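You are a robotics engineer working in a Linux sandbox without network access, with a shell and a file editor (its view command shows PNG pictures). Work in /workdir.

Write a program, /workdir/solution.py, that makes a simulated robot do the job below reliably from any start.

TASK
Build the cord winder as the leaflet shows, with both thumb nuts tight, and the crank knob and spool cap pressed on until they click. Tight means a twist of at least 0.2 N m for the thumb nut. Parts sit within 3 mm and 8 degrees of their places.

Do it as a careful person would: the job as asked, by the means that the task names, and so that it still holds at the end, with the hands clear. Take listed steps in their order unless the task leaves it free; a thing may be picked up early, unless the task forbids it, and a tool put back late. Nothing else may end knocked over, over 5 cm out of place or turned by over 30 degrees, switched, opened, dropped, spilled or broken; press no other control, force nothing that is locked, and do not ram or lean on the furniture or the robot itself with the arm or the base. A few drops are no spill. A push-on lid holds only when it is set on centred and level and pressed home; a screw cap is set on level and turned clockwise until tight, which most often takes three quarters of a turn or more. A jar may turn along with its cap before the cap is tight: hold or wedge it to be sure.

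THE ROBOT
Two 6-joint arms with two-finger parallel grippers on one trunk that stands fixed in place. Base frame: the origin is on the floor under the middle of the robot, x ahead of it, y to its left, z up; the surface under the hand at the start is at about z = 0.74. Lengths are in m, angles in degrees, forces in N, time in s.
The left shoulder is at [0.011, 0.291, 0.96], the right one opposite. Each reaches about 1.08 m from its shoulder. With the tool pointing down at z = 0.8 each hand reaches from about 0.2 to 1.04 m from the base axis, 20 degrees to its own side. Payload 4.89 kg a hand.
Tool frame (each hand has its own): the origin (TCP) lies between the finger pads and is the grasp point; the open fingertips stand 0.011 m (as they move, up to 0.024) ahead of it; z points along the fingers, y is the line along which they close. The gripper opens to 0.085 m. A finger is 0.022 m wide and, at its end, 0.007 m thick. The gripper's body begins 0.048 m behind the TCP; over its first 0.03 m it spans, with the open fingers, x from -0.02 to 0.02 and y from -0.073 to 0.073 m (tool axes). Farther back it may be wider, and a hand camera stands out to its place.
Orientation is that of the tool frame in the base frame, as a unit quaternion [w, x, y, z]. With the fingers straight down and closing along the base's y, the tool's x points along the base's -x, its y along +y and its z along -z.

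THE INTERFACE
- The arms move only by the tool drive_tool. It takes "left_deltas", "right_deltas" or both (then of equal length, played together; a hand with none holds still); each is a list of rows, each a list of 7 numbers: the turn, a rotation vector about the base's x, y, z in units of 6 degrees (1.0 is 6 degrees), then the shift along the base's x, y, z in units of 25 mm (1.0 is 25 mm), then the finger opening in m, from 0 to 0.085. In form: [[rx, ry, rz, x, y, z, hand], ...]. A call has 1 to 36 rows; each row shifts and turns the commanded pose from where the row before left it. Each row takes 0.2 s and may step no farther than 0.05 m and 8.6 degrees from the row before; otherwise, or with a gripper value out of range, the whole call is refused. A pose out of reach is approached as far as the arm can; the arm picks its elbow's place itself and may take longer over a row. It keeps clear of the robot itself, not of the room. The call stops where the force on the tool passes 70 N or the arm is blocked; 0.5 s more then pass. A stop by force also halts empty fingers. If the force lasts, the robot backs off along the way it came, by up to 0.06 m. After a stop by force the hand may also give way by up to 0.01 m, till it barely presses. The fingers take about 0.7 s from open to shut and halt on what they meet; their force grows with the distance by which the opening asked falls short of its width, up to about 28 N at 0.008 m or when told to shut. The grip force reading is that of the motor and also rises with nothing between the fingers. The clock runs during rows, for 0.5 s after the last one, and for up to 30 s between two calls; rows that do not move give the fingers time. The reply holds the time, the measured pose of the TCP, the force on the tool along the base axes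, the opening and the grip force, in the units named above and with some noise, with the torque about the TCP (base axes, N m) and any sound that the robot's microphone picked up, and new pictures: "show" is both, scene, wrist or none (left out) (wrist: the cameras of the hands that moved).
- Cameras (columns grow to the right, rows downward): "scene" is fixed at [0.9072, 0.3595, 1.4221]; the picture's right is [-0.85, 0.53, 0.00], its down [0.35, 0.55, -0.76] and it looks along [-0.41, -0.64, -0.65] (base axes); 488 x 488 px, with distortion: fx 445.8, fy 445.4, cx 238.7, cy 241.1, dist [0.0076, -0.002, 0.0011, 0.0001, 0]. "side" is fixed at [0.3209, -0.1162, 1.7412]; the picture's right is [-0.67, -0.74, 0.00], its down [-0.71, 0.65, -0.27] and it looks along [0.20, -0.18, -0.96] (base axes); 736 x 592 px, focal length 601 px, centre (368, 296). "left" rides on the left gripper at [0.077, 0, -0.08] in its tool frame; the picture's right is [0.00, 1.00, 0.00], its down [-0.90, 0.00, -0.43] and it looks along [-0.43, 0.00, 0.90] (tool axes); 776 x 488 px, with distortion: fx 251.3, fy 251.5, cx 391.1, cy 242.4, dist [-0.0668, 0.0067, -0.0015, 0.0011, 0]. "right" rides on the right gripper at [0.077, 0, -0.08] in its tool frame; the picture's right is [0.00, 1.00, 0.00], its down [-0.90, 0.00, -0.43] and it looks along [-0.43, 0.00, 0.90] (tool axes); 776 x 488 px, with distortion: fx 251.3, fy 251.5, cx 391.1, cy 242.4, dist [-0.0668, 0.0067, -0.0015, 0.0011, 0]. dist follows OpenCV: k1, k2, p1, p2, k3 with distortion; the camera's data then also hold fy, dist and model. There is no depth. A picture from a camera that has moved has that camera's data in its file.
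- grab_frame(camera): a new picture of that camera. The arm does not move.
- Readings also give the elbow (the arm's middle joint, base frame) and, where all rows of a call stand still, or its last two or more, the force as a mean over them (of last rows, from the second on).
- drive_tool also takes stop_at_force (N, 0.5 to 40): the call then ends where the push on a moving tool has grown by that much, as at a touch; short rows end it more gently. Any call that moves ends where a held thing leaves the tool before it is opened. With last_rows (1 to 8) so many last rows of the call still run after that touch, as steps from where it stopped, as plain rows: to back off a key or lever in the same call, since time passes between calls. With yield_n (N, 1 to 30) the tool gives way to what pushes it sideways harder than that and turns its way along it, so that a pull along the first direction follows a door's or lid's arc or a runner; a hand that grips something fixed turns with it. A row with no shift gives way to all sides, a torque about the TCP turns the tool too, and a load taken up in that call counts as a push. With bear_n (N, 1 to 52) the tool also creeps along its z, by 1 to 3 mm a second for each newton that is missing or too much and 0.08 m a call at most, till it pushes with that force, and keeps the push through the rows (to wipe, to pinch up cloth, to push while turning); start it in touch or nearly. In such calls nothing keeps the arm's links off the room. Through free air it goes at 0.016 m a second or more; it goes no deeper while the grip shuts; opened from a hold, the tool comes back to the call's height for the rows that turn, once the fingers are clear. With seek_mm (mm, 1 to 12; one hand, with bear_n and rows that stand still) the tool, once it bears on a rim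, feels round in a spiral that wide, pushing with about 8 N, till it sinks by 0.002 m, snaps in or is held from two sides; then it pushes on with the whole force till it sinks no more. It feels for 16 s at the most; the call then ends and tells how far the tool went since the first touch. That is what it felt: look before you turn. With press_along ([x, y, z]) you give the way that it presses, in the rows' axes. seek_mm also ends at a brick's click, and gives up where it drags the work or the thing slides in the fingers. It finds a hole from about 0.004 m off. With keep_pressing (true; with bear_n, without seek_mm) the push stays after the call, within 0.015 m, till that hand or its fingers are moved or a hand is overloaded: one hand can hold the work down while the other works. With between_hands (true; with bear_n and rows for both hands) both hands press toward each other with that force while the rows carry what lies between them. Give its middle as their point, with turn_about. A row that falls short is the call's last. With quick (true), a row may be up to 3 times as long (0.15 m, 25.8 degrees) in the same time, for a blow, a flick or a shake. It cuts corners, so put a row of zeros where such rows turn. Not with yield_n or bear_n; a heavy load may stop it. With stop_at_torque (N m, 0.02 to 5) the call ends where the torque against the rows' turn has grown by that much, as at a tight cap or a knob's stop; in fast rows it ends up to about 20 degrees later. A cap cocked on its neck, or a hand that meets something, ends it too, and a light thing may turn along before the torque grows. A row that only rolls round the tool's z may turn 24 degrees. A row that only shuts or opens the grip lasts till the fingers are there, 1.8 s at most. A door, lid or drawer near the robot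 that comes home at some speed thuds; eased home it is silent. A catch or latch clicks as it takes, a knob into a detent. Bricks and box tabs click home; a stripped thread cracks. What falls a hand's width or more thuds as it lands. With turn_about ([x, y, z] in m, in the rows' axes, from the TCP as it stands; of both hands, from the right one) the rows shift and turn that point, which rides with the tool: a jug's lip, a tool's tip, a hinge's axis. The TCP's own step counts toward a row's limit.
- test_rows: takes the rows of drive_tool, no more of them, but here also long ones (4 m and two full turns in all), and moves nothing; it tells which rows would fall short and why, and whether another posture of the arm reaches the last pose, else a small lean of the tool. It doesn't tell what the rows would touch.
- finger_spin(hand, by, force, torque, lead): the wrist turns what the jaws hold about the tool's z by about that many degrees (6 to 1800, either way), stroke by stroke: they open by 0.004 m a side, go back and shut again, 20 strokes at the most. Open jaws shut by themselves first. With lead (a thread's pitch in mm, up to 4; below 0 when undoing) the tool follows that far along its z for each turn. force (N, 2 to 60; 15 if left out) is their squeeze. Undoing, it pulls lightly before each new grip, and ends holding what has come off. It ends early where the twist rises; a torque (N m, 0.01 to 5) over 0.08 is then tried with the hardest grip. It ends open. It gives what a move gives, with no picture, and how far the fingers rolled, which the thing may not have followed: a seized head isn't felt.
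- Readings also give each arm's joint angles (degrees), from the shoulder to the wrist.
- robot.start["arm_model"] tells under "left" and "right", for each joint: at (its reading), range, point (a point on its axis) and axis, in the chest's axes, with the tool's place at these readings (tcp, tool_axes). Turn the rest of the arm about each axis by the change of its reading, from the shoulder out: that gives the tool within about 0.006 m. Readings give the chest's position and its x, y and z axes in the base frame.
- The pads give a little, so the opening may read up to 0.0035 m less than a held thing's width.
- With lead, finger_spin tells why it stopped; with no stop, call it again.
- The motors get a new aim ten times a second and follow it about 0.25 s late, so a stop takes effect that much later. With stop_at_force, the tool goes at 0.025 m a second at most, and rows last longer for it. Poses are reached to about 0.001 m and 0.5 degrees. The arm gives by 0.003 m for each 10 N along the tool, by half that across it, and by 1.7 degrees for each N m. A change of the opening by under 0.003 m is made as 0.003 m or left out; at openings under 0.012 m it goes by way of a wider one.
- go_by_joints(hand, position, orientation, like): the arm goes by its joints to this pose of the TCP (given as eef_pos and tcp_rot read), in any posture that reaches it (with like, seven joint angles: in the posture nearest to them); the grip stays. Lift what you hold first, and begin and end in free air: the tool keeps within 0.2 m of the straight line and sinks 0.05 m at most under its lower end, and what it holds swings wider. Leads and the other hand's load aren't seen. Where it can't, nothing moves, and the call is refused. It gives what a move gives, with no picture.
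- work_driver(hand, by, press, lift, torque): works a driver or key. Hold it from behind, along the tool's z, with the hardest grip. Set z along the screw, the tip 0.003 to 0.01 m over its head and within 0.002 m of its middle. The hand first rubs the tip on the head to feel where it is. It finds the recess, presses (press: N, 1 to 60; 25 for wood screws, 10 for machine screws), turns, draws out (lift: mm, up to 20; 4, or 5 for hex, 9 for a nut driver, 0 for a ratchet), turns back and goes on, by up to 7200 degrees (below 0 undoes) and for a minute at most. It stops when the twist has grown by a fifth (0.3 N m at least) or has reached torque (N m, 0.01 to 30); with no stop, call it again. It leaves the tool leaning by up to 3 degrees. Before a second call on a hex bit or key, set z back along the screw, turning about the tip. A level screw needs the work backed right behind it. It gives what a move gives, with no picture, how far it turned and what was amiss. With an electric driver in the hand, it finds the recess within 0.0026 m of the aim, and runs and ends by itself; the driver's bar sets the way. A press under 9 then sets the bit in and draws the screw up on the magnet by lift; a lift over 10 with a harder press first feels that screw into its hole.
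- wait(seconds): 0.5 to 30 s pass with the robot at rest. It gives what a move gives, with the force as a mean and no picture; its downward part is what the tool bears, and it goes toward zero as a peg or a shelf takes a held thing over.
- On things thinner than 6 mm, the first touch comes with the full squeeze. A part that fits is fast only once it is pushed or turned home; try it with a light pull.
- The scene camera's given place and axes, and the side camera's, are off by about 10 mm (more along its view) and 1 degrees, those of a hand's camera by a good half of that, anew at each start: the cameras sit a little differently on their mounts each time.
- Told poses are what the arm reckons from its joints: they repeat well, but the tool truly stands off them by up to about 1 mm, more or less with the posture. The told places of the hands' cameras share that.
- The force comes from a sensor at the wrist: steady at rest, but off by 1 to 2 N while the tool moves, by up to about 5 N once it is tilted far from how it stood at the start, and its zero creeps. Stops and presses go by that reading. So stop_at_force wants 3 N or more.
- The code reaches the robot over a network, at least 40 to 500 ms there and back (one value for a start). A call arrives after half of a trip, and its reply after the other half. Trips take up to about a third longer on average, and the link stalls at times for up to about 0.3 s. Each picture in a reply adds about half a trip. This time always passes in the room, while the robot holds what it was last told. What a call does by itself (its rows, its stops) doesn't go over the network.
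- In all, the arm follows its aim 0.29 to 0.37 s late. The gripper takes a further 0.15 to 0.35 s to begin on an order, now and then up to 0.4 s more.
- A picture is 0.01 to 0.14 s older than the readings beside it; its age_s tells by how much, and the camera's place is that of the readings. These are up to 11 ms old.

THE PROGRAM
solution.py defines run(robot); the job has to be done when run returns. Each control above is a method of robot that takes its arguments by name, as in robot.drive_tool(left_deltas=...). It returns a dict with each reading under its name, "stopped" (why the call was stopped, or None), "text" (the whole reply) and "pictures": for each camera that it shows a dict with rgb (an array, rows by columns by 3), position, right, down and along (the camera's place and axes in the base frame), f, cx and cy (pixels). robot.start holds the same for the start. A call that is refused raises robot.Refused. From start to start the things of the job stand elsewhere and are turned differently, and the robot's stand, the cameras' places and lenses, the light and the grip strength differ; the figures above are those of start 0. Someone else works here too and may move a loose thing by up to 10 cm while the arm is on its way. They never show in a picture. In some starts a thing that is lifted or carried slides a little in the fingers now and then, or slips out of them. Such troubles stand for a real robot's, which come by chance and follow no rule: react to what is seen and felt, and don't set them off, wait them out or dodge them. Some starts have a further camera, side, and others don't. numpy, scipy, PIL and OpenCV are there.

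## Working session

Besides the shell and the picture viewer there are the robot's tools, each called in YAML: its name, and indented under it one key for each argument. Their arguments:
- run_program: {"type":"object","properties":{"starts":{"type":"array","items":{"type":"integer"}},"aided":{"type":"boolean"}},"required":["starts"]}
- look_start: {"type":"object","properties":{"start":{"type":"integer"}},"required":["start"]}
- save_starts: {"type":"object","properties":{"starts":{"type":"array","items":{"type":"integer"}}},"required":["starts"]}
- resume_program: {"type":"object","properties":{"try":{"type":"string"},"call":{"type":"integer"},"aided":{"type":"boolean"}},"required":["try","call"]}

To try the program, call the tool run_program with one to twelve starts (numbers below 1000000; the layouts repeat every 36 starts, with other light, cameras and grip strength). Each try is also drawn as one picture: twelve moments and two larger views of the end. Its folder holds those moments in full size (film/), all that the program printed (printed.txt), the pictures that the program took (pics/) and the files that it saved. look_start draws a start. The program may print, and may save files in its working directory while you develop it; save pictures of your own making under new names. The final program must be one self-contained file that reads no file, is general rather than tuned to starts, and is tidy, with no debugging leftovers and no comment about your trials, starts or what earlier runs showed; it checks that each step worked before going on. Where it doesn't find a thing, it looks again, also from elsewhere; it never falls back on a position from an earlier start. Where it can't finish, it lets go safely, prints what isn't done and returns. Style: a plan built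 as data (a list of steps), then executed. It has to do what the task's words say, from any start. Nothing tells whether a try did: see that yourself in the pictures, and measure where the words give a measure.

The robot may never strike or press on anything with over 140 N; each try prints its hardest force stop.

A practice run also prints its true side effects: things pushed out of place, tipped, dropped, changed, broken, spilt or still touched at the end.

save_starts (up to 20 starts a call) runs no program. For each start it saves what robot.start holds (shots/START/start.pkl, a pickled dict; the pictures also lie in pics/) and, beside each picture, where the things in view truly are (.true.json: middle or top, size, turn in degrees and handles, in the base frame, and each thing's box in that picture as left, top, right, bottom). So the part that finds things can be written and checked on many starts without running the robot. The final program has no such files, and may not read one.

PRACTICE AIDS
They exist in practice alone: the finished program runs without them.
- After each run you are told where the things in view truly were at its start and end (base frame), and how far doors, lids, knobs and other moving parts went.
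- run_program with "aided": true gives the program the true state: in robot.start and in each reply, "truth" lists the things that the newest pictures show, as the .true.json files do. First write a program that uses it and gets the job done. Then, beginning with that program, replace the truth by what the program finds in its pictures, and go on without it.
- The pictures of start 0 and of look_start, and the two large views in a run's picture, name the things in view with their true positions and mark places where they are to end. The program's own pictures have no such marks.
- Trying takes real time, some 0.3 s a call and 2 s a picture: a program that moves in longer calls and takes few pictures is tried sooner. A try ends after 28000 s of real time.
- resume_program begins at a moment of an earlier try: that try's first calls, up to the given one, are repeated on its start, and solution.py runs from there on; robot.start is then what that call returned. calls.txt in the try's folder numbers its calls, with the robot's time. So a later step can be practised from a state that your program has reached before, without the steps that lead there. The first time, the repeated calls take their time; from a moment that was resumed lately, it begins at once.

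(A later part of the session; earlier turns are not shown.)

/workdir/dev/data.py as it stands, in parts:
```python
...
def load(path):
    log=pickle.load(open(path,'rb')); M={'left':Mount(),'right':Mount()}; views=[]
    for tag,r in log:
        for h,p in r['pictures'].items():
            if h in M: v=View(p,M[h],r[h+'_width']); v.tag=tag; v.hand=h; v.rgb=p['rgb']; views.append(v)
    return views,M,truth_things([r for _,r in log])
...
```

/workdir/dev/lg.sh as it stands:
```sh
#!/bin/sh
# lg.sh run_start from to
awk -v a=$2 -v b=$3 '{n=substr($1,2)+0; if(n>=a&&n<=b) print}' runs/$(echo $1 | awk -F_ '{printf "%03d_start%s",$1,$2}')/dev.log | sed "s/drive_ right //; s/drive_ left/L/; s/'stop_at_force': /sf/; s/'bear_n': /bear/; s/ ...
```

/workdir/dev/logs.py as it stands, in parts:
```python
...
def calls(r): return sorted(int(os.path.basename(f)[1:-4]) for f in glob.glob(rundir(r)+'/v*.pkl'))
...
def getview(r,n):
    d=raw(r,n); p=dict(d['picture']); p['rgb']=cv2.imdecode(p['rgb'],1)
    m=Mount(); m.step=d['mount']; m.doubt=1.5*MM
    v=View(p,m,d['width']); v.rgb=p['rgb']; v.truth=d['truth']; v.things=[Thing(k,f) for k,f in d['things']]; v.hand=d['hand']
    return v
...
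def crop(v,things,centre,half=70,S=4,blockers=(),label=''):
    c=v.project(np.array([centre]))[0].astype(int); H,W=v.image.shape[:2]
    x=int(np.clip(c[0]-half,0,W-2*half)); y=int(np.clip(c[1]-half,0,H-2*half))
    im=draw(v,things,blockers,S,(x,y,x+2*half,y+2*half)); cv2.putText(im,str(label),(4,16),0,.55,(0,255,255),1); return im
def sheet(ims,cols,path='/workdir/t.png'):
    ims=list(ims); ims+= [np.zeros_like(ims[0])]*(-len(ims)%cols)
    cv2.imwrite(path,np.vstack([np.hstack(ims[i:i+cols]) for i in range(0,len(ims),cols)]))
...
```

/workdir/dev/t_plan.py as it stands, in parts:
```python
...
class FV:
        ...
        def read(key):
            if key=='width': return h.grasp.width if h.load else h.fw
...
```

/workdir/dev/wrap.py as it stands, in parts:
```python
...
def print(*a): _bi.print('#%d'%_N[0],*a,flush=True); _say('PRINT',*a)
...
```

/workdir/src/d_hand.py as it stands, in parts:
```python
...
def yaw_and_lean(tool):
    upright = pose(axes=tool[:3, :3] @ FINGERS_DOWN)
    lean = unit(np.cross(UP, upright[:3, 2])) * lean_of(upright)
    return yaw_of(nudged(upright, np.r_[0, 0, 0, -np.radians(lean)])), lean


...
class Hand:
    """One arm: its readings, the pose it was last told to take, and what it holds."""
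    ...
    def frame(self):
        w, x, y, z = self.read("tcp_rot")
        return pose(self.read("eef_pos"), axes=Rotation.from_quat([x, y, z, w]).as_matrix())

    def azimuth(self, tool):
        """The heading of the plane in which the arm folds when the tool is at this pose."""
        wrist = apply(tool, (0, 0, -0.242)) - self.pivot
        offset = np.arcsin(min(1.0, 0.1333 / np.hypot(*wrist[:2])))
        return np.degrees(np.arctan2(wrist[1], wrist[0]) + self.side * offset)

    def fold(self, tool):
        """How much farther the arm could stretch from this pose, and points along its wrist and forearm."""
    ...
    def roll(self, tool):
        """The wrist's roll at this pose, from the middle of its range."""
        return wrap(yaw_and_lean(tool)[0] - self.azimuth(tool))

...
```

run_program:
  starts: [0,6,9,14,22,26,28,32]
  aided: true

```text
start 0: the program crashed; ended at 107 s after 27 calls; force stops 0; side effects: none; picture: runs/016_start0/film.png
truly, at the start (base frame, m): winder base middle [0.784, -0.299, 0.764], turned -89.0 degrees; large gear middle [0.496, -0.023, 0.758], turned -17.0 degrees; idler gear middle [0.676, -0.016, 0.745], turned -44.0 degrees; spindle gear middle [0.81, -0.112, 0.778], turned 169.0 degrees; gear bridge middle [0.53, -0.341, 0.745], turned 47.0 degrees; crank middle [0.689, -0.465, 0.755], turned 19.0 degrees; empty spool middle [0.543, -0.602, 0.76], turned -107.0 degrees; cord guide middle [0.541, -0.473, 0.766], turned -20.0 degrees; thumb nut middle [0.583, -0.121, 0.747], turned 88.0 degrees; thumb nut middle [0.642, 0.078, 0.747], turned -177.0 degrees; crank knob middle [0.64, -0.239, 0.754], turned 179.0 degrees; spool cap middle [0.685, -0.258, 0.747], turned 8.0 degrees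; blue lock plunger middle [0.625, 0.295, 0.756], turned -108.0 degrees; yellow lock plunger middle [0.705, 0.29, 0.756], turned -75.0 degrees; green lock plunger middle [0.605, 0.365, 0.756], turned -84.0 degrees; white lock plunger middle [0.685, 0.365, 0.756], turned -80.0 degrees
truly, at the end (base frame, m): winder base middle [0.784, -0.299, 0.764], turned -89.0 degrees; large gear middle [0.496, -0.023, 0.758], turned -17.0 degrees; idler gear middle [0.676, -0.016, 0.745], turned -44.0 degrees; spindle gear middle [0.81, -0.112, 0.778], turned 169.0 degrees; gear bridge middle [0.53, -0.341, 0.745], turned 47.0 degrees; crank middle [0.689, -0.465, 0.755], turned 19.0 degrees; empty spool middle [0.543, -0.602, 0.76], turned -107.0 degrees; cord guide middle [0.541, -0.473, 0.766], turned -20.0 degrees; thumb nut middle [0.583, -0.121, 0.747], turned 88.0 degrees; thumb nut middle [0.642, 0.078, 0.747], turned -177.0 degrees; crank knob middle [0.64, -0.239, 0.754], turned 179.0 degrees; spool cap middle [0.674, -0.188, 0.747], turned 6.0 degrees; leaflet middle [0.948, -0.263, 0.873], turned -91.0 degrees; nest plate middle [0.578, 0.555, 0.747], turned -92.0 degrees; green lock plunger middle [0.605, 0.365, 0.756], turned -84.0 degrees
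Traceback (most recent call last):
  File "solution.py", line 1434, in run
    try: _run(_Robot(robot))
         ~~~~^^^^^^^^^^^^^^^
  File "solution.py", line 1448, in _run
    b.pick_up(part.kind,lambda g:0)
    ~~~~~~~~~^^^^^^^^^^^^^^^^^^^^^^
  File "solution.py", line 982, in pick_up
    self.seek(hand, part)
    ~~~~~~~~~^^^^^^^^^^^^
  File "solution.py", line 1399, in g
    out=f(self,*a,**k)
  File "solution.py", line 954, in seek
    self.things.remove(part)
    ~~~~~~~~~~~~~~~~~~^^^^^^
ValueError: list.remove(x): x not in list

start 6: the program ran to its end; ended at 512 s after 152 calls; force stops 0; side effects: none; picture: runs/016_start6/film.png
truly, at the start (base frame, m): winder base middle [0.81, -0.176, 0.764], turned -77.0 degrees; large gear middle [0.728, 0.053, 0.758], turned 106.0 degrees; idler gear middle [0.615, -0.221, 0.745], turned -110.0 degrees; spindle gear middle [0.975, 0.037, 0.778], turned -126.0 degrees; gear bridge middle [0.683, -0.145, 0.745], turned -92.0 degrees; crank middle [0.831, -0.553, 0.755], turned -123.0 degrees; empty spool middle [0.57, -0.412, 0.76], turned 135.0 degrees; cord guide middle [0.619, -0.316, 0.766], turned -83.0 degrees; thumb nut middle [0.526, -0.066, 0.747], turned 38.0 degrees; thumb nut middle [0.808, 0.035, 0.747], turned -88.0 degrees; crank knob middle [0.82, -0.381, 0.754], turned 54.0 degrees; spool cap middle [0.715, -0.398, 0.747], turned -176.0 degrees; blue lock plunger middle [0.725, 0.345, 0.756], turned -108.0 degrees; yellow lock plunger middle [0.805, 0.34, 0.756], turned -75.0 degrees; green lock plunger middle [0.705, 0.415, 0.756], turned -84.0 degrees
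truly, at the end (base frame, m): winder base middle [0.81, -0.176, 0.764], turned -77.0 degrees; large gear middle [0.749, -0.511, 0.758], turned -60.0 degrees; idler gear middle [0.753, -0.364, 0.745], turned 11.0 degrees; spindle gear middle [0.975, 0.037, 0.778], turned -126.0 degrees; gear bridge middle [0.669, -0.065, 0.756], turned -59.0 degrees; crank middle [0.807, -0.311, 0.769], turned -160.0 degrees; empty spool middle [0.823, -0.233, 0.783], turned -174.0 degrees; cord guide middle [0.797, -0.194, 0.763], turned -176.0 degrees; thumb nut middle [0.527, -0.083, 0.747], turned 31.0 degrees; thumb nut middle [0.621, -0.287, 0.747], turned -110.0 degrees; crank knob middle [0.574, -0.571, 0.754], turned 70.0 degrees; spool cap middle [0.406, -0.194, 0.747], turned 145.0 degrees; nest plate middle [0.678, 0.605, 0.747], turned -92.0 degrees

start 9: the program ran to its end; ended at 526 s after 152 calls; force stops 0; side effects: none; picture: runs/016_start9/film.png
truly, at the start (base frame, m): winder base middle [0.625, -0.355, 0.764], turned -101.0 degrees; large gear middle [0.427, -0.176, 0.758], turned -120.0 degrees; idler gear middle [0.656, -0.16, 0.745], turned 0.0 degrees; spindle gear middle [0.749, -0.182, 0.778], turned 179.0 degrees; gear bridge middle [0.496, -0.447, 0.745], turned 91.0 degrees; crank middle [0.684, -0.664, 0.755], turned 151.0 degrees; empty spool middle [0.458, -0.7, 0.76], turned 176.0 degrees; cord guide middle [0.749, -0.603, 0.766], turned 23.0 degrees; thumb nut middle [0.797, -0.114, 0.747], turned -114.0 degrees; thumb nut middle [0.589, -0.146, 0.747], turned -147.0 degrees; crank knob middle [0.517, -0.308, 0.754], turned 154.0 degrees; spool cap middle [0.639, -0.555, 0.747], turned 59.0 degrees; blue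 lock plunger middle [0.575, 0.195, 0.756], turned -108.0 degrees
truly, at the end (base frame, m): winder base middle [0.625, -0.355, 0.764], turned -101.0 degrees; large gear middle [0.624, -0.272, 0.779], turned -96.0 degrees; idler gear middle [0.596, -0.362, 0.759], turned 153.0 degrees; spindle gear middle [0.699, -0.357, 0.778], turned 45.0 degrees; gear bridge middle [0.54, -0.342, 0.745], turned 90.0 degrees; crank middle [0.633, -0.197, 0.762], turned 125.0 degrees; empty spool middle [0.742, -0.411, 0.76], turned 118.0 degrees; cord guide middle [0.509, -0.056, 0.766], turned -97.0 degrees; thumb nut middle [0.596, -0.506, 0.747], turned 106.0 degrees; thumb nut middle [0.565, -0.156, 0.747], turned -117.0 degrees; crank knob middle [0.516, -0.308, 0.754], turned 156.0 degrees; spool cap middle [0.725, -0.392, 0.75], turned -10.0 degrees; leaflet middle [0.903, -0.427, 0.873], turned -90.0 degrees; nest plate middle [0.528, 0.455, 0.747], turned -92.0 degrees; green lock plunger middle [0.555, 0.265, 0.756], turned -84.0 degrees; red cord bobbin middle [0.95, -0.745, 0.76], turned -90.0 degrees

start 14: the program crashed; ended at 302 s after 83 calls; force stops 0; side effects: none; picture: runs/016_start14/film.png
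truly, at the start (base frame, m): winder base middle [0.685, -0.313, 0.764], turned 177.0 degrees; large gear middle [0.618, -0.126, 0.758], turned 76.0 degrees; idler gear middle [0.641, -0.043, 0.745], turned -144.0 degrees; spindle gear middle [0.832, 0.085, 0.778], turned -176.0 degrees; gear bridge middle [0.665, -0.503, 0.745], turned 9.0 degrees; crank middle [0.608, -0.579, 0.755], turned 9.0 degrees; empty spool middle [0.822, -0.425, 0.76], turned 104.0 degrees; cord guide middle [0.667, -0.721, 0.766], turned -6.0 degrees; thumb nut middle [0.701, -0.189, 0.747], turned 43.0 degrees; thumb nut middle [0.773, 0.118, 0.747], turned 173.0 degrees; crank knob middle [0.784, -0.658, 0.754], turned -55.0 degrees; spool cap middle [0.6, -0.404, 0.747], turned -48.0 degrees; blue lock plunger middle [0.675, 0.245, 0.756], turned -108.0 degrees; yellow lock plunger middle [0.755, 0.24, 0.756], turned -75.0 degrees; green lock plunger middle [0.655, 0.315, 0.756], turned -84.0 degrees; white lock plunger middle [0.735, 0.315, 0.756], turned -80.0 degrees
truly, at the end (base frame, m): winder base middle [0.685, -0.313, 0.764], turned 177.0 degrees; large gear middle [0.526, -0.118, 0.758], turned 14.0 degrees; idler gear middle [0.443, -0.368, 0.745], turned 25.0 degrees; spindle gear middle [0.832, 0.085, 0.778], turned -176.0 degrees; gear bridge middle [0.46, -0.248, 0.753], turned 175.0 degrees; crank middle [0.608, -0.579, 0.755], turned 9.0 degrees; empty spool middle [0.619, -0.205, 0.76], turned -3.0 degrees; cord guide middle [0.667, -0.721, 0.766], turned -6.0 degrees; thumb nut middle [0.779, -0.224, 0.747], turned 43.0 degrees; thumb nut middle [0.773, 0.118, 0.747], turned 173.0 degrees; crank knob middle [0.784, -0.658, 0.754], turned -55.0 degrees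; spool cap middle [0.6, -0.404, 0.747], turned -48.0 degrees; leaflet middle [0.99, -0.392, 0.873], turned -86.0 degrees; nest plate middle [0.628, 0.505, 0.747], turned -92.0 degrees; plunger carton middle [1.045, 0.025, 0.782], turned -93.0 degrees; yellow lock plunger middle [0.755, 0.24, 0.756], turned -75.0 degrees
Traceback (most recent call last):
  File "solution.py", line 1434, in run
    try: _run(_Robot(robot))
         ~~~~^^^^^^^^^^^^^^^
  File "solution.py", line 1448, in _run
    b.pick_up(part.kind,lambda g:0)
    ~~~~~~~~~^^^^^^^^^^^^^^^^^^^^^^
  File "solution.py", line 982, in pick_up
    self.seek(hand, part)
    ~~~~~~~~~^^^^^^^^^^^^
  File "solution.py", line 1399, in g
    out=f(self,*a,**k)
  File "solution.py", line 954, in seek
    self.things.remove(part)
    ~~~~~~~~~~~~~~~~~~^^^^^^
ValueError: list.remove(x): x not in list

start 22: the program ran to its end; ended at 477 s after 140 calls; force stops 0; side effects: none; picture: runs/016_start22/film.png
truly, at the start (base frame, m): winder base middle [0.741, -0.254, 0.764], turned -91.0 degrees; large gear middle [0.611, -0.023, 0.758], turned 58.0 degrees; idler gear middle [0.641, -0.213, 0.745], turned -158.0 degrees; spindle gear middle [0.598, -0.146, 0.778], turned -109.0 degrees; gear bridge middle [0.52, -0.384, 0.745], turned -51.0 degrees; crank middle [0.835, -0.462, 0.755], turned 86.0 degrees; empty spool middle [0.775, -0.551, 0.76], turned -89.0 degrees; cord guide middle [0.862, -0.182, 0.766], turned 158.0 degrees; thumb nut middle [0.921, 0.068, 0.747], turned -19.0 degrees; thumb nut middle [0.826, -0.279, 0.747], turned 103.0 degrees; crank knob middle [0.718, -0.539, 0.754], turned 164.0 degrees; spool cap middle [0.964, -0.495, 0.747], turned 32.0 degrees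; blue lock plunger middle [0.675, 0.345, 0.756], turned -108.0 degrees; yellow lock plunger middle [0.755, 0.34, 0.756], turned -75.0 degrees; leaflet middle [0.997, -0.237, 0.873], turned -90.0 degrees
truly, at the end (base frame, m): winder base middle [0.741, -0.254, 0.764], turned -91.0 degrees; large gear middle [0.709, -0.019, 0.758], turned 176.0 degrees; idler gear middle [0.611, -0.37, 0.745], turned 10.0 degrees; spindle gear middle [0.682, -0.25, 0.749], turned 7.0 degrees; gear bridge middle [0.505, -0.361, 0.745], turned -26.0 degrees; crank middle [0.852, -0.447, 0.751], turned 169.0 degrees; empty spool middle [0.761, -0.304, 0.783], turned 88.0 degrees; cord guide middle [0.576, -0.529, 0.749], turned 112.0 degrees; thumb nut middle [0.921, 0.068, 0.747], turned -19.0 degrees; thumb nut middle [0.823, -0.092, 0.747], turned -126.0 degrees; crank knob middle [0.825, -0.236, 0.754], turned 42.0 degrees; spool cap middle [0.964, -0.495, 0.747], turned 32.0 degrees; nest plate middle [0.628, 0.605, 0.747], turned -92.0 degrees; green lock plunger middle [0.655, 0.415, 0.756], turned -84.0 degrees

start 26: the program crashed; ended at 273 s after 79 calls; force stops 0; side effects: none; picture: runs/016_start26/film.png
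truly, at the start (base frame, m): winder base middle [0.462, -0.284, 0.764], turned -103.0 degrees; large gear middle [0.475, -0.03, 0.758], turned 50.0 degrees; idler gear middle [0.757, -0.156, 0.745], turned -1.0 degrees; spindle gear middle [0.638, -0.305, 0.778], turned 31.0 degrees; gear bridge middle [0.58, -0.258, 0.745], turned -89.0 degrees; crank middle [0.721, -0.461, 0.755], turned 85.0 degrees; empty spool middle [0.714, -0.372, 0.76], turned 117.0 degrees; cord guide middle [0.635, -0.505, 0.766], turned 27.0 degrees; thumb nut middle [0.689, -0.176, 0.747], turned 103.0 degrees; thumb nut middle [0.807, -0.264, 0.747], turned 131.0 degrees; crank knob middle [0.658, -0.227, 0.754], turned -101.0 degrees; spool cap middle [0.847, -0.555, 0.747], turned -152.0 degrees
truly, at the end (base frame, m): winder base middle [0.462, -0.284, 0.764], turned -103.0 degrees; large gear middle [0.475, -0.03, 0.758], turned 50.0 degrees; idler gear middle [0.53, -0.51, 0.745], turned 67.0 degrees; spindle gear middle [0.48, -0.252, 0.776], turned -161.0 degrees; gear bridge middle [0.58, -0.258, 0.745], turned -89.0 degrees; crank middle [0.721, -0.461, 0.755], turned 85.0 degrees; empty spool middle [0.714, -0.372, 0.76], turned 117.0 degrees; cord guide middle [0.495, -0.117, 0.749], turned -157.0 degrees; thumb nut middle [0.689, -0.176, 0.747], turned 103.0 degrees; thumb nut middle [0.512, -0.194, 0.767], turned -55.0 degrees; crank knob middle [0.658, -0.227, 0.754], turned -101.0 degrees; spool cap middle [0.829, -0.608, 0.747], turned -133.0 degrees; purple cord bobbin middle [0.96, -0.665, 0.76], turned 10.0 degrees; red cord bobbin middle [1.0, -0.595, 0.76], turned -90.0 degrees; green cord bobbin middle [1.025, -0.66, 0.76], turned -40.0 degrees; teal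 cord bobbin middle [0.935, -0.745, 0.76], turned 110.0 degrees
Traceback (most recent call last):
  File "solution.py", line 1434, in run
    try: _run(_Robot(robot))
         ~~~~^^^^^^^^^^^^^^^
  File "solution.py", line 1448, in _run
    b.pick_up(part.kind,lambda g:0)
    ~~~~~~~~~^^^^^^^^^^^^^^^^^^^^^^
  File "solution.py", line 982, in pick_up
    self.seek(hand, part)
    ~~~~~~~~~^^^^^^^^^^^^
  File "solution.py", line 1399, in g
    out=f(self,*a,**k)
  File "solution.py", line 954, in seek
    self.things.remove(part)
    ~~~~~~~~~~~~~~~~~~^^^^^^
ValueError: list.remove(x): x not in list

start 28: the program ran to its end; ended at 427 s after 117 calls; force stops 0; side effects: none; picture: runs/016_start28/film.png
truly, at the start (base frame, m): winder base middle [0.707, -0.253, 0.764], turned 11.0 degrees; large gear middle [0.905, -0.075, 0.758], turned 103.0 degrees; idler gear middle [0.916, 0.016, 0.745], turned -138.0 degrees; spindle gear middle [0.722, -0.121, 0.778], turned -57.0 degrees; gear bridge middle [0.697, -0.4, 0.745], turned 0.0 degrees; crank middle [0.804, -0.494, 0.755], turned 24.0 degrees; empty spool middle [0.907, -0.213, 0.76], turned -172.0 degrees; cord guide middle [0.571, -0.536, 0.766], turned -21.0 degrees; thumb nut middle [1.008, -0.016, 0.747], turned 118.0 degrees; thumb nut middle [0.803, 0.119, 0.747], turned -45.0 degrees; crank knob middle [0.531, -0.418, 0.754], turned 90.0 degrees; spool cap middle [0.853, -0.61, 0.747], turned 130.0 degrees; blue lock plunger middle [0.725, 0.295, 0.756], turned -108.0 degrees; yellow lock plunger middle [0.805, 0.29, 0.756], turned -75.0 degrees; green lock plunger middle [0.705, 0.365, 0.756], turned -84.0 degrees; white lock plunger middle [0.785, 0.365, 0.756],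 turned -80.0 degrees
truly, at the end (base frame, m): winder base middle [0.707, -0.253, 0.764], turned 11.0 degrees; large gear middle [0.905, -0.075, 0.758], turned 103.0 degrees; idler gear middle [0.916, 0.016, 0.745], turned -138.0 degrees; spindle gear middle [0.667, -0.452, 0.778], turned -26.0 degrees; gear bridge middle [0.746, -0.172, 0.745], turned 12.0 degrees; crank middle [0.653, 0.103, 0.755], turned -124.0 degrees; empty spool middle [0.944, -0.345, 0.763], turned 42.0 degrees; cord guide middle [0.517, 0.021, 0.749], turned 72.0 degrees; thumb nut middle [1.008, -0.016, 0.747], turned 118.0 degrees; thumb nut middle [0.803, 0.119, 0.747], turned -45.0 degrees; crank knob middle [0.47, -0.057, 0.749], turned 179.0 degrees; spool cap middle [0.794, -0.471, 0.747], turned 163.0 degrees; nest plate middle [0.678, 0.555, 0.747], turned -92.0 degrees; blue lock plunger middle [0.725, 0.295, 0.756], turned -108.0 degrees

start 32: the program ran to its end; ended at 478 s after 146 calls; force stops 0; side effects: none; picture: runs/016_start32/film.png
truly, at the start (base frame, m): winder base middle [0.831, -0.349, 0.764], turned -90.0 degrees; large gear middle [0.73, -0.284, 0.758], turned 41.0 degrees; idler gear middle [0.717, -0.024, 0.745], turned 179.0 degrees; spindle gear middle [0.709, 0.081, 0.778], turned -23.0 degrees; gear bridge middle [0.638, -0.063, 0.745], turned 95.0 degrees; crank middle [0.672, -0.691, 0.755], turned 3.0 degrees; empty spool middle [1.0, -0.628, 0.76], turned 161.0 degrees; cord guide middle [0.741, -0.477, 0.766], turned 61.0 degrees; thumb nut middle [0.929, 0.05, 0.747], turned 97.0 degrees; thumb nut middle [0.911, -0.179, 0.747], turned -64.0 degrees; crank knob middle [0.549, -0.382, 0.754], turned -149.0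 degrees; spool cap middle [0.768, -0.63, 0.747], turned 39.0 degrees; blue lock plunger middle [0.725, 0.245, 0.756], turned -108.0 degrees; yellow lock plunger middle [0.805, 0.24, 0.756], turned -75.0 degrees; green lock plunger middle [0.705, 0.315, 0.756], turned -84.0 degrees; white lock plunger middle [0.785, 0.315, 0.756], turned -80.0 degrees
truly, at the end (base frame, m): winder base middle [0.831, -0.349, 0.764], turned -90.0 degrees; large gear middle [0.832, -0.53, 0.758], turned -22.0 degrees; idler gear middle [0.455, -0.32, 0.745], turned -94.0 degrees; spindle gear middle [0.618, -0.45, 0.778], turned -100.0 degrees; gear bridge middle [0.499, 0.067, 0.745], turned -174.0 degrees; crank middle [0.707, -0.326, 0.751], turned -11.0 degrees; empty spool middle [1.0, -0.628, 0.76], turned 161.0 degrees; cord guide middle [0.621, -0.224, 0.766], turned 107.0 degrees; thumb nut middle [0.929, 0.05, 0.747], turned 97.0 degrees; thumb nut middle [0.944, -0.377, 0.747], turned -163.0 degrees; crank knob middle [0.769, 0.061, 0.749], turned 157.0 degrees; spool cap middle [0.521, -0.532, 0.747], turned 34.0 degrees; nest plate middle [0.678, 0.505, 0.747], turned -92.0 degrees
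```

```bash
cd /workdir; for d in runs/016*; do grep -E "DROP|gone|SETBACK" $d/dev.log | sed "s/^/${d#runs/016_start} /" | awk '{$3="";print}' | sed 's/DROP //; s/\[[0-9., -]*\] //' ; done | awk '{printf "%s | ", $0; if(NR%2==0) print ""}'
```

```text
14 #33  bridge 175.0 4 [0.74, 0.765] rolled 4 | 14 #47  idler gear 25.0 0 [0.74, 0.75] rolled 15 | 
14 #61  large gear 14.0 0 [0.74, 0.777] rolled 24 | 14 #75  spool -3.0 180 [0.74, 0.78] rolled 102 | 
22 #33  spindle gear 7.0 100 [0.729, 0.769] rolled 29 | 22 #47  cord guide 112.0 90 [0.74, 0.758] rolled 32 | 
22 #61  idler gear 11.0 0 [0.74, 0.75] rolled 13 | 22 #75  large gear 176.0 0 [0.74, 0.776] rolled 7 | 
22 #89  thumb nut -126.0 180 [0.74, 0.755] rolled 54 | 22 #103  crank 169.0 90 [0.736, 0.765] rolled 99 | 
22 #104  SETBACK the right hand did not get where it was sent | 22 #119  spool 88.0 149 [0.749, 0.816] rolled 46 | 
22 #133  crank knob 42.0 0 [0.74, 0.768] rolled 110 | 22 #139  SETBACK the bridge slipped from the fingers | 
26 #33  thumb nut -55.0 90 [0.753, 0.781] rolled 20 | 26 #47  spindle gear -161.0 76 [0.752, 0.801] rolled 38 | 
26 #52  SETBACK the right hand did not get where it was sent | 26 #72  cord guide -157.0 90 [0.74, 0.758] rolled 44 | 
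28 #33  bridge 12.0 0 [0.74, 0.75] rolled 73 | 28 #47  cord guide 72.0 90 [0.74, 0.758] rolled 62 | 
28 #61  crank -124.0 0 [0.74, 0.77] rolled 78 | 28 #75  spool cap -157.0 180 [0.74, 0.755] rolled 208 | 
28 #89  spindle gear -26.0 0 [0.74, 0.815] rolled 33 | 28 #103  spool 42.0 90 [0.732, 0.794] rolled 199 | 
28 #117  crank knob 179.0 90 [0.738, 0.761] rolled 95 | 32 #33  bridge -174.0 0 [0.74, 0.75] rolled 18 | 
32 #47  spool cap 34.0 180 [0.74, 0.755] rolled 86 | 32 #61  spindle gear -100.0 0 [0.74, 0.815] rolled 50 | 
32 #75  large gear -22.0 0 [0.74, 0.777] rolled 19 | 32 #89  cord guide 107.0 0 [0.74, 0.792] rolled 43 | 
32 #104  crank -11.0 90 [0.736, 0.765] rolled 82 | 32 #118  thumb nut -163.0 180 [0.74, 0.755] rolled 89 | 
32 #132  crank knob 157.0 90 [0.738, 0.761] rolled 56 | 32 #146  idler gear -94.0 180 [0.74, 0.75] rolled 82 | 
6 #33  cord guide -164.0 90 [0.754, 0.772] rolled 50 | 6 #47  crank knob 70.0 0 [0.74, 0.768] rolled 19 | 
6 #61  spool cap 145.0 180 [0.74, 0.755] rolled 123 | 6 #75  large gear -60.0 0 [0.74, 0.777] rolled 12 | 
6 #89  bridge -59.0 90 [0.74, 0.772] rolled 9 | 6 #103  idler gear 11.0 0 [0.74, 0.75] rolled 14 | 
6 #117  crank -160.0 0 [0.754, 0.784] rolled 38 | 6 #131  thumb nut -110.0 180 [0.74, 0.755] rolled 47 | 
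6 #145  spool -174.0 33 [0.751, 0.815] rolled 13 | 6 #151  SETBACK the thumb nut slipped from the fingers | 
9 #25  SETBACK the thumb nut slipped from the fingers | 9 #40  bridge 90.0 180 [0.74, 0.75] rolled 37 | 
9 #54  cord guide -97.0 0 [0.74, 0.792] rolled 52 | 9 #68  idler gear 153.0 0 [0.754, 0.764] rolled 16 | 
9 #82  spool 118.0 180 [0.74, 0.78] rolled 142 | 9 #96  spindle gear 49.0 0 [0.74, 0.815] rolled 41 | 
9 #110  spool cap -10.0 12 [0.739, 0.761] rolled 74 | 9 #124  large gear -88.0 40 [0.747, 0.825] rolled 12 | 
9 #138  crank 125.0 20 [0.738, 0.786] rolled 45 | 9 #152  thumb nut 106.0 0 [0.74, 0.755] rolled 53 | 
```

```bash
cd /workdir && dev/lg.sh 16_22 103 104 330; dev/lg.sh 16_26 50 53 330; dev/lg.sh 16_22 138 140 250;dev/lg.sh 16_6 150 152 250; dev/lg.sh 16_9 23 26 250; sed -n '104,106p' runs/016_start22/calls.txt | cut -c1-300
```

```text
#103 t359 DROP crank [0.852, -0.447, 0.751] 169.0 90 [0.736, 0.765] rolled 99
#103 t359 grasp spool cap right lean 0 roll -57
#103 t359 grasp spool cap right lean 0 roll -57
#104 t363 SETBACK the right hand did not get where it was sent
#50 t181 {sf6} [ 757.2 -155. 763.2] F [ 0.1 -0.2 -0.5] w67.3 
#51 t184 held idler gear w43.1 [ 0. -1.5 0.1 0. 0. -0.3]
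#52 t188 SETBACK the right hand did not get where it was sent
#53 t191 hold [-0. 0. 0. 0. 0. 1.] 0.50
#138 t474 {} [ 491.2 -347.9 802.2] F [-0.2 -0.3 0.2] w0.0 row 7: the held thing left the tool 
#139 t476 SETBACK the bridge slipped from the fingers
#140 t477 END cpu 38
#150 t509 {} [ 521.9 -116.7 789.2] F [ 0.1 0. -0.3] w0.0 row 5: the held thing left the tool 
#151 t510 SETBACK the thumb nut slipped from the fingers
#152 t512 END cpu 37
#23 t86 held thumb nut w25.5 [ 0.2 0.2 0.7 -0.1 -0.1 0.1]
#24 t88 {} [ 596. -207.3 822.7] F [ 0.4 0.9 -0.2] w0.0 row 6: the held thing left the tool 
#25 t90 SETBACK the thumb nut slipped from the fingers
#26 t91 grasp bridge right lean 0 roll -68
#26 t91 grasp bridge right lean 0 roll -68
104 362.9 s drive_tool
105 364.0 s drive_tool
106 368.0 s drive_tool
```

```bash
cd /workdir && cat > dev/drops.py <<'E'
exec(open('/workdir/dev/logs.py').read())
def cases():
    out=[]
    for rd in sorted(glob.glob('/workdir/runs/016_*')):
        if not os.path.exists(rd+'/drops.pkl'): continue
        recs,cl=pickle.load(open(rd+'/drops.pkl','rb'))
        for r in recs: r.update(rd=rd,clutter=cl,tag='%s#%d'%(rd.split('start')[-1],r['n2'])); out.append(r)
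    return out
def views_of(r):
    ns=calls(r['rd']); far=[getview(r['rd'],n) for n in ns if r['n0']<n<=r['n1']]; near=[getview(r['rd'],n) for n in ns if r['n1']<n<=r['n2']]
    return far,near
E
python - <<'E'
exec(open('/workdir/dev/drops.py').read())
ims=[]
for r in cases():
    if r['kind'] in('cord guide','spool cap','crank') and r['truth']['tilt']>0:
        far,near=views_of(r)
        ims+=[crop(v,[],r['truth']['centre'],45,2,label=r['tag']+' %d'%r['truth']['tilt']) for v in near]
print(len(ims)); sheet(ims,9)
E
```

```text
33
```

View /workdir/t.png

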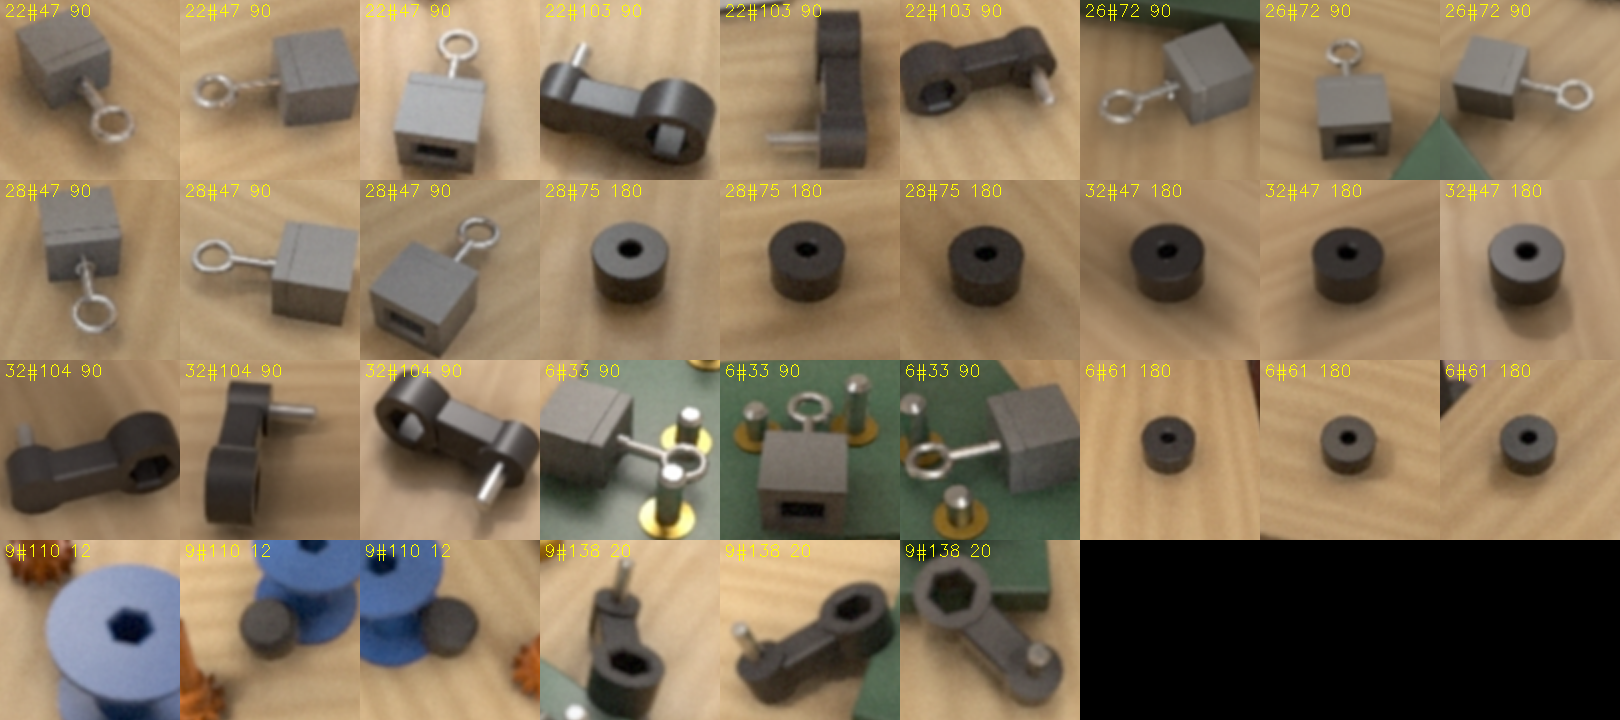

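```bash
cd /workdir && python - <<'E'
exec(open('/workdir/dev/logs.py').read())
class Rb: start=pickle.load(open('/workdir/shots/22/start.pkl','rb'))
h=Hand(Rb,'right')
for r,n in (('16_22',103),('16_22',104),('16_26',51),('16_26',52)):
    v=getview(r,n); print(r,n,v.tool[:3,3]*1000,yaw_and_lean(v.tool),'slack %.1f roll %.0f az %.0f'%(h.fold(v.tool)[0]*1000,h.roll(v.tool),h.azimuth(v.tool)), h.fold(v.tool)[1][:2]*1000)
print([t.frame[:3,3]*1000 for t in getview('16_22',104).things if t.kind=='spool cap'])
print(Rb.start['arm_model']['right'])
E
ls runs/016_start22/pics | sed -n 1,3p; cat runs/016_start22/pics/104_right.json 2>/dev/null | head -c 600
```

```text
16_22 103 [ 857.8 -407.6  817.3] (-121.62786700324875, array([-0.3, -0. ,  0. ])) slack 122.9 roll -113 az -9 [[ 857.8 -407.1 1059.2]
 [ 759.2 -392.  1059.2]]
16_22 104 [ 943.4 -478.6  980.2] (-79.886307094616, array([ 0.1, -0.3,  0. ])) slack -0.5 roll -67 az -12 [[ 942.3 -479.  1222.2]
 [ 845.  -457.4 1221.8]]
16_26 51 [ 757.8 -154.3  763.3] (-100.9945159460122, array([-0.1, -0.2,  0. ])) slack 180.6 roll -112 az 11 [[ 757.6 -154.2 1005.3]
 [ 659.6 -172.5 1005.3]]
16_26 52 [ 417.5 -380.2  847.1] (-9.671937948680517, array([-10.7, -25.4,   0. ])) slack 663.2 roll 2 az -12 [[ 314.2 -336.7 1061.5]
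 [ 227.3 -318.6 1016. ]]
[array([ 964.3, -495.7,  740. ])]
{'at': [-30.13, -24.18, 0.0, 123.37, 99.11, 89.96, -30.13], 'range': [[-170.0, 170.0], [-95.0, 112.0], [0.0, 0.0], [2.0, 164.0], [-66.0, 273.0], [-170.0, 170.0], [-175.0, 175.0]], 'point': [[0.06, -0.42, 0.0], [0.1293, -0.3006, 0.0], [0.1293, -0.3006, 0.0], [-0.0871, -0.3266, 0.3877], [0.2476, -0.5208, 0.3251], [0.3114, -0.411, 0.3251], [0.3978, -0.461, 0.2249]], 'axis': [[0.0, 0.0, 1.0], [0.502, 0.8649, 0.0], [0.0, 0.0, 0.0], [0.502, 0.8649, 0.0], [-0.502, -0.8649, 0.0], [-0.8649, 0.502, 0.0015], [-0.0009, 0.0013, -1.0]], 'slides': [False, False, False, False, False, False, False], 'tcp': [0.3976, -0.4608, 0.0829], 'tool_axes': [[-1.0, 0.0, 0.0009], [0.0, 1.0, 0.0013], [-0.0009, 0.0013, -1.0]]}
000_left.json
000_left.png
000_right.json
{"position": [0.7501, -0.2812, 0.8967], "right": [-0.0096, 0.9999, 0.0031], "down": [0.9042, 0.0074, 0.4271], "along": [0.4271, 0.0069, -0.9042], "f": 251.3, "cx": 391.1, "cy": 242.4, "fy": 251.5, "dist": [-0.0668, 0.0067, -0.0015, 0.0011, 0], "model": "radial", "age_s": 0.046}
```

```bash
cd /workdir && python - <<'E'
exec(open('/workdir/dev/drops.py').read())
ims=[]
for r in cases():
    if r['kind'] in('thumb nut','crank knob','spindle gear','large gear','spool','bridge') and r['truth']['tilt']>0 and r['tag'] not in('6#131','32#132','9#82'):
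        far,near=views_of(r); big=r['kind'] in('spindle gear','large gear','spool','bridge')
        ims+=[cv2.resize(crop(v,[],r['truth']['centre'],(120 if r['kind']=='bridge' else 75) if big else 45,2,label=r['tag']+' %d'%r['truth']['tilt']),(180,180),interpolation=cv2.INTER_AREA) for v in near]
print(len(ims)); sheet(ims,9)
E
```

```text
42
```

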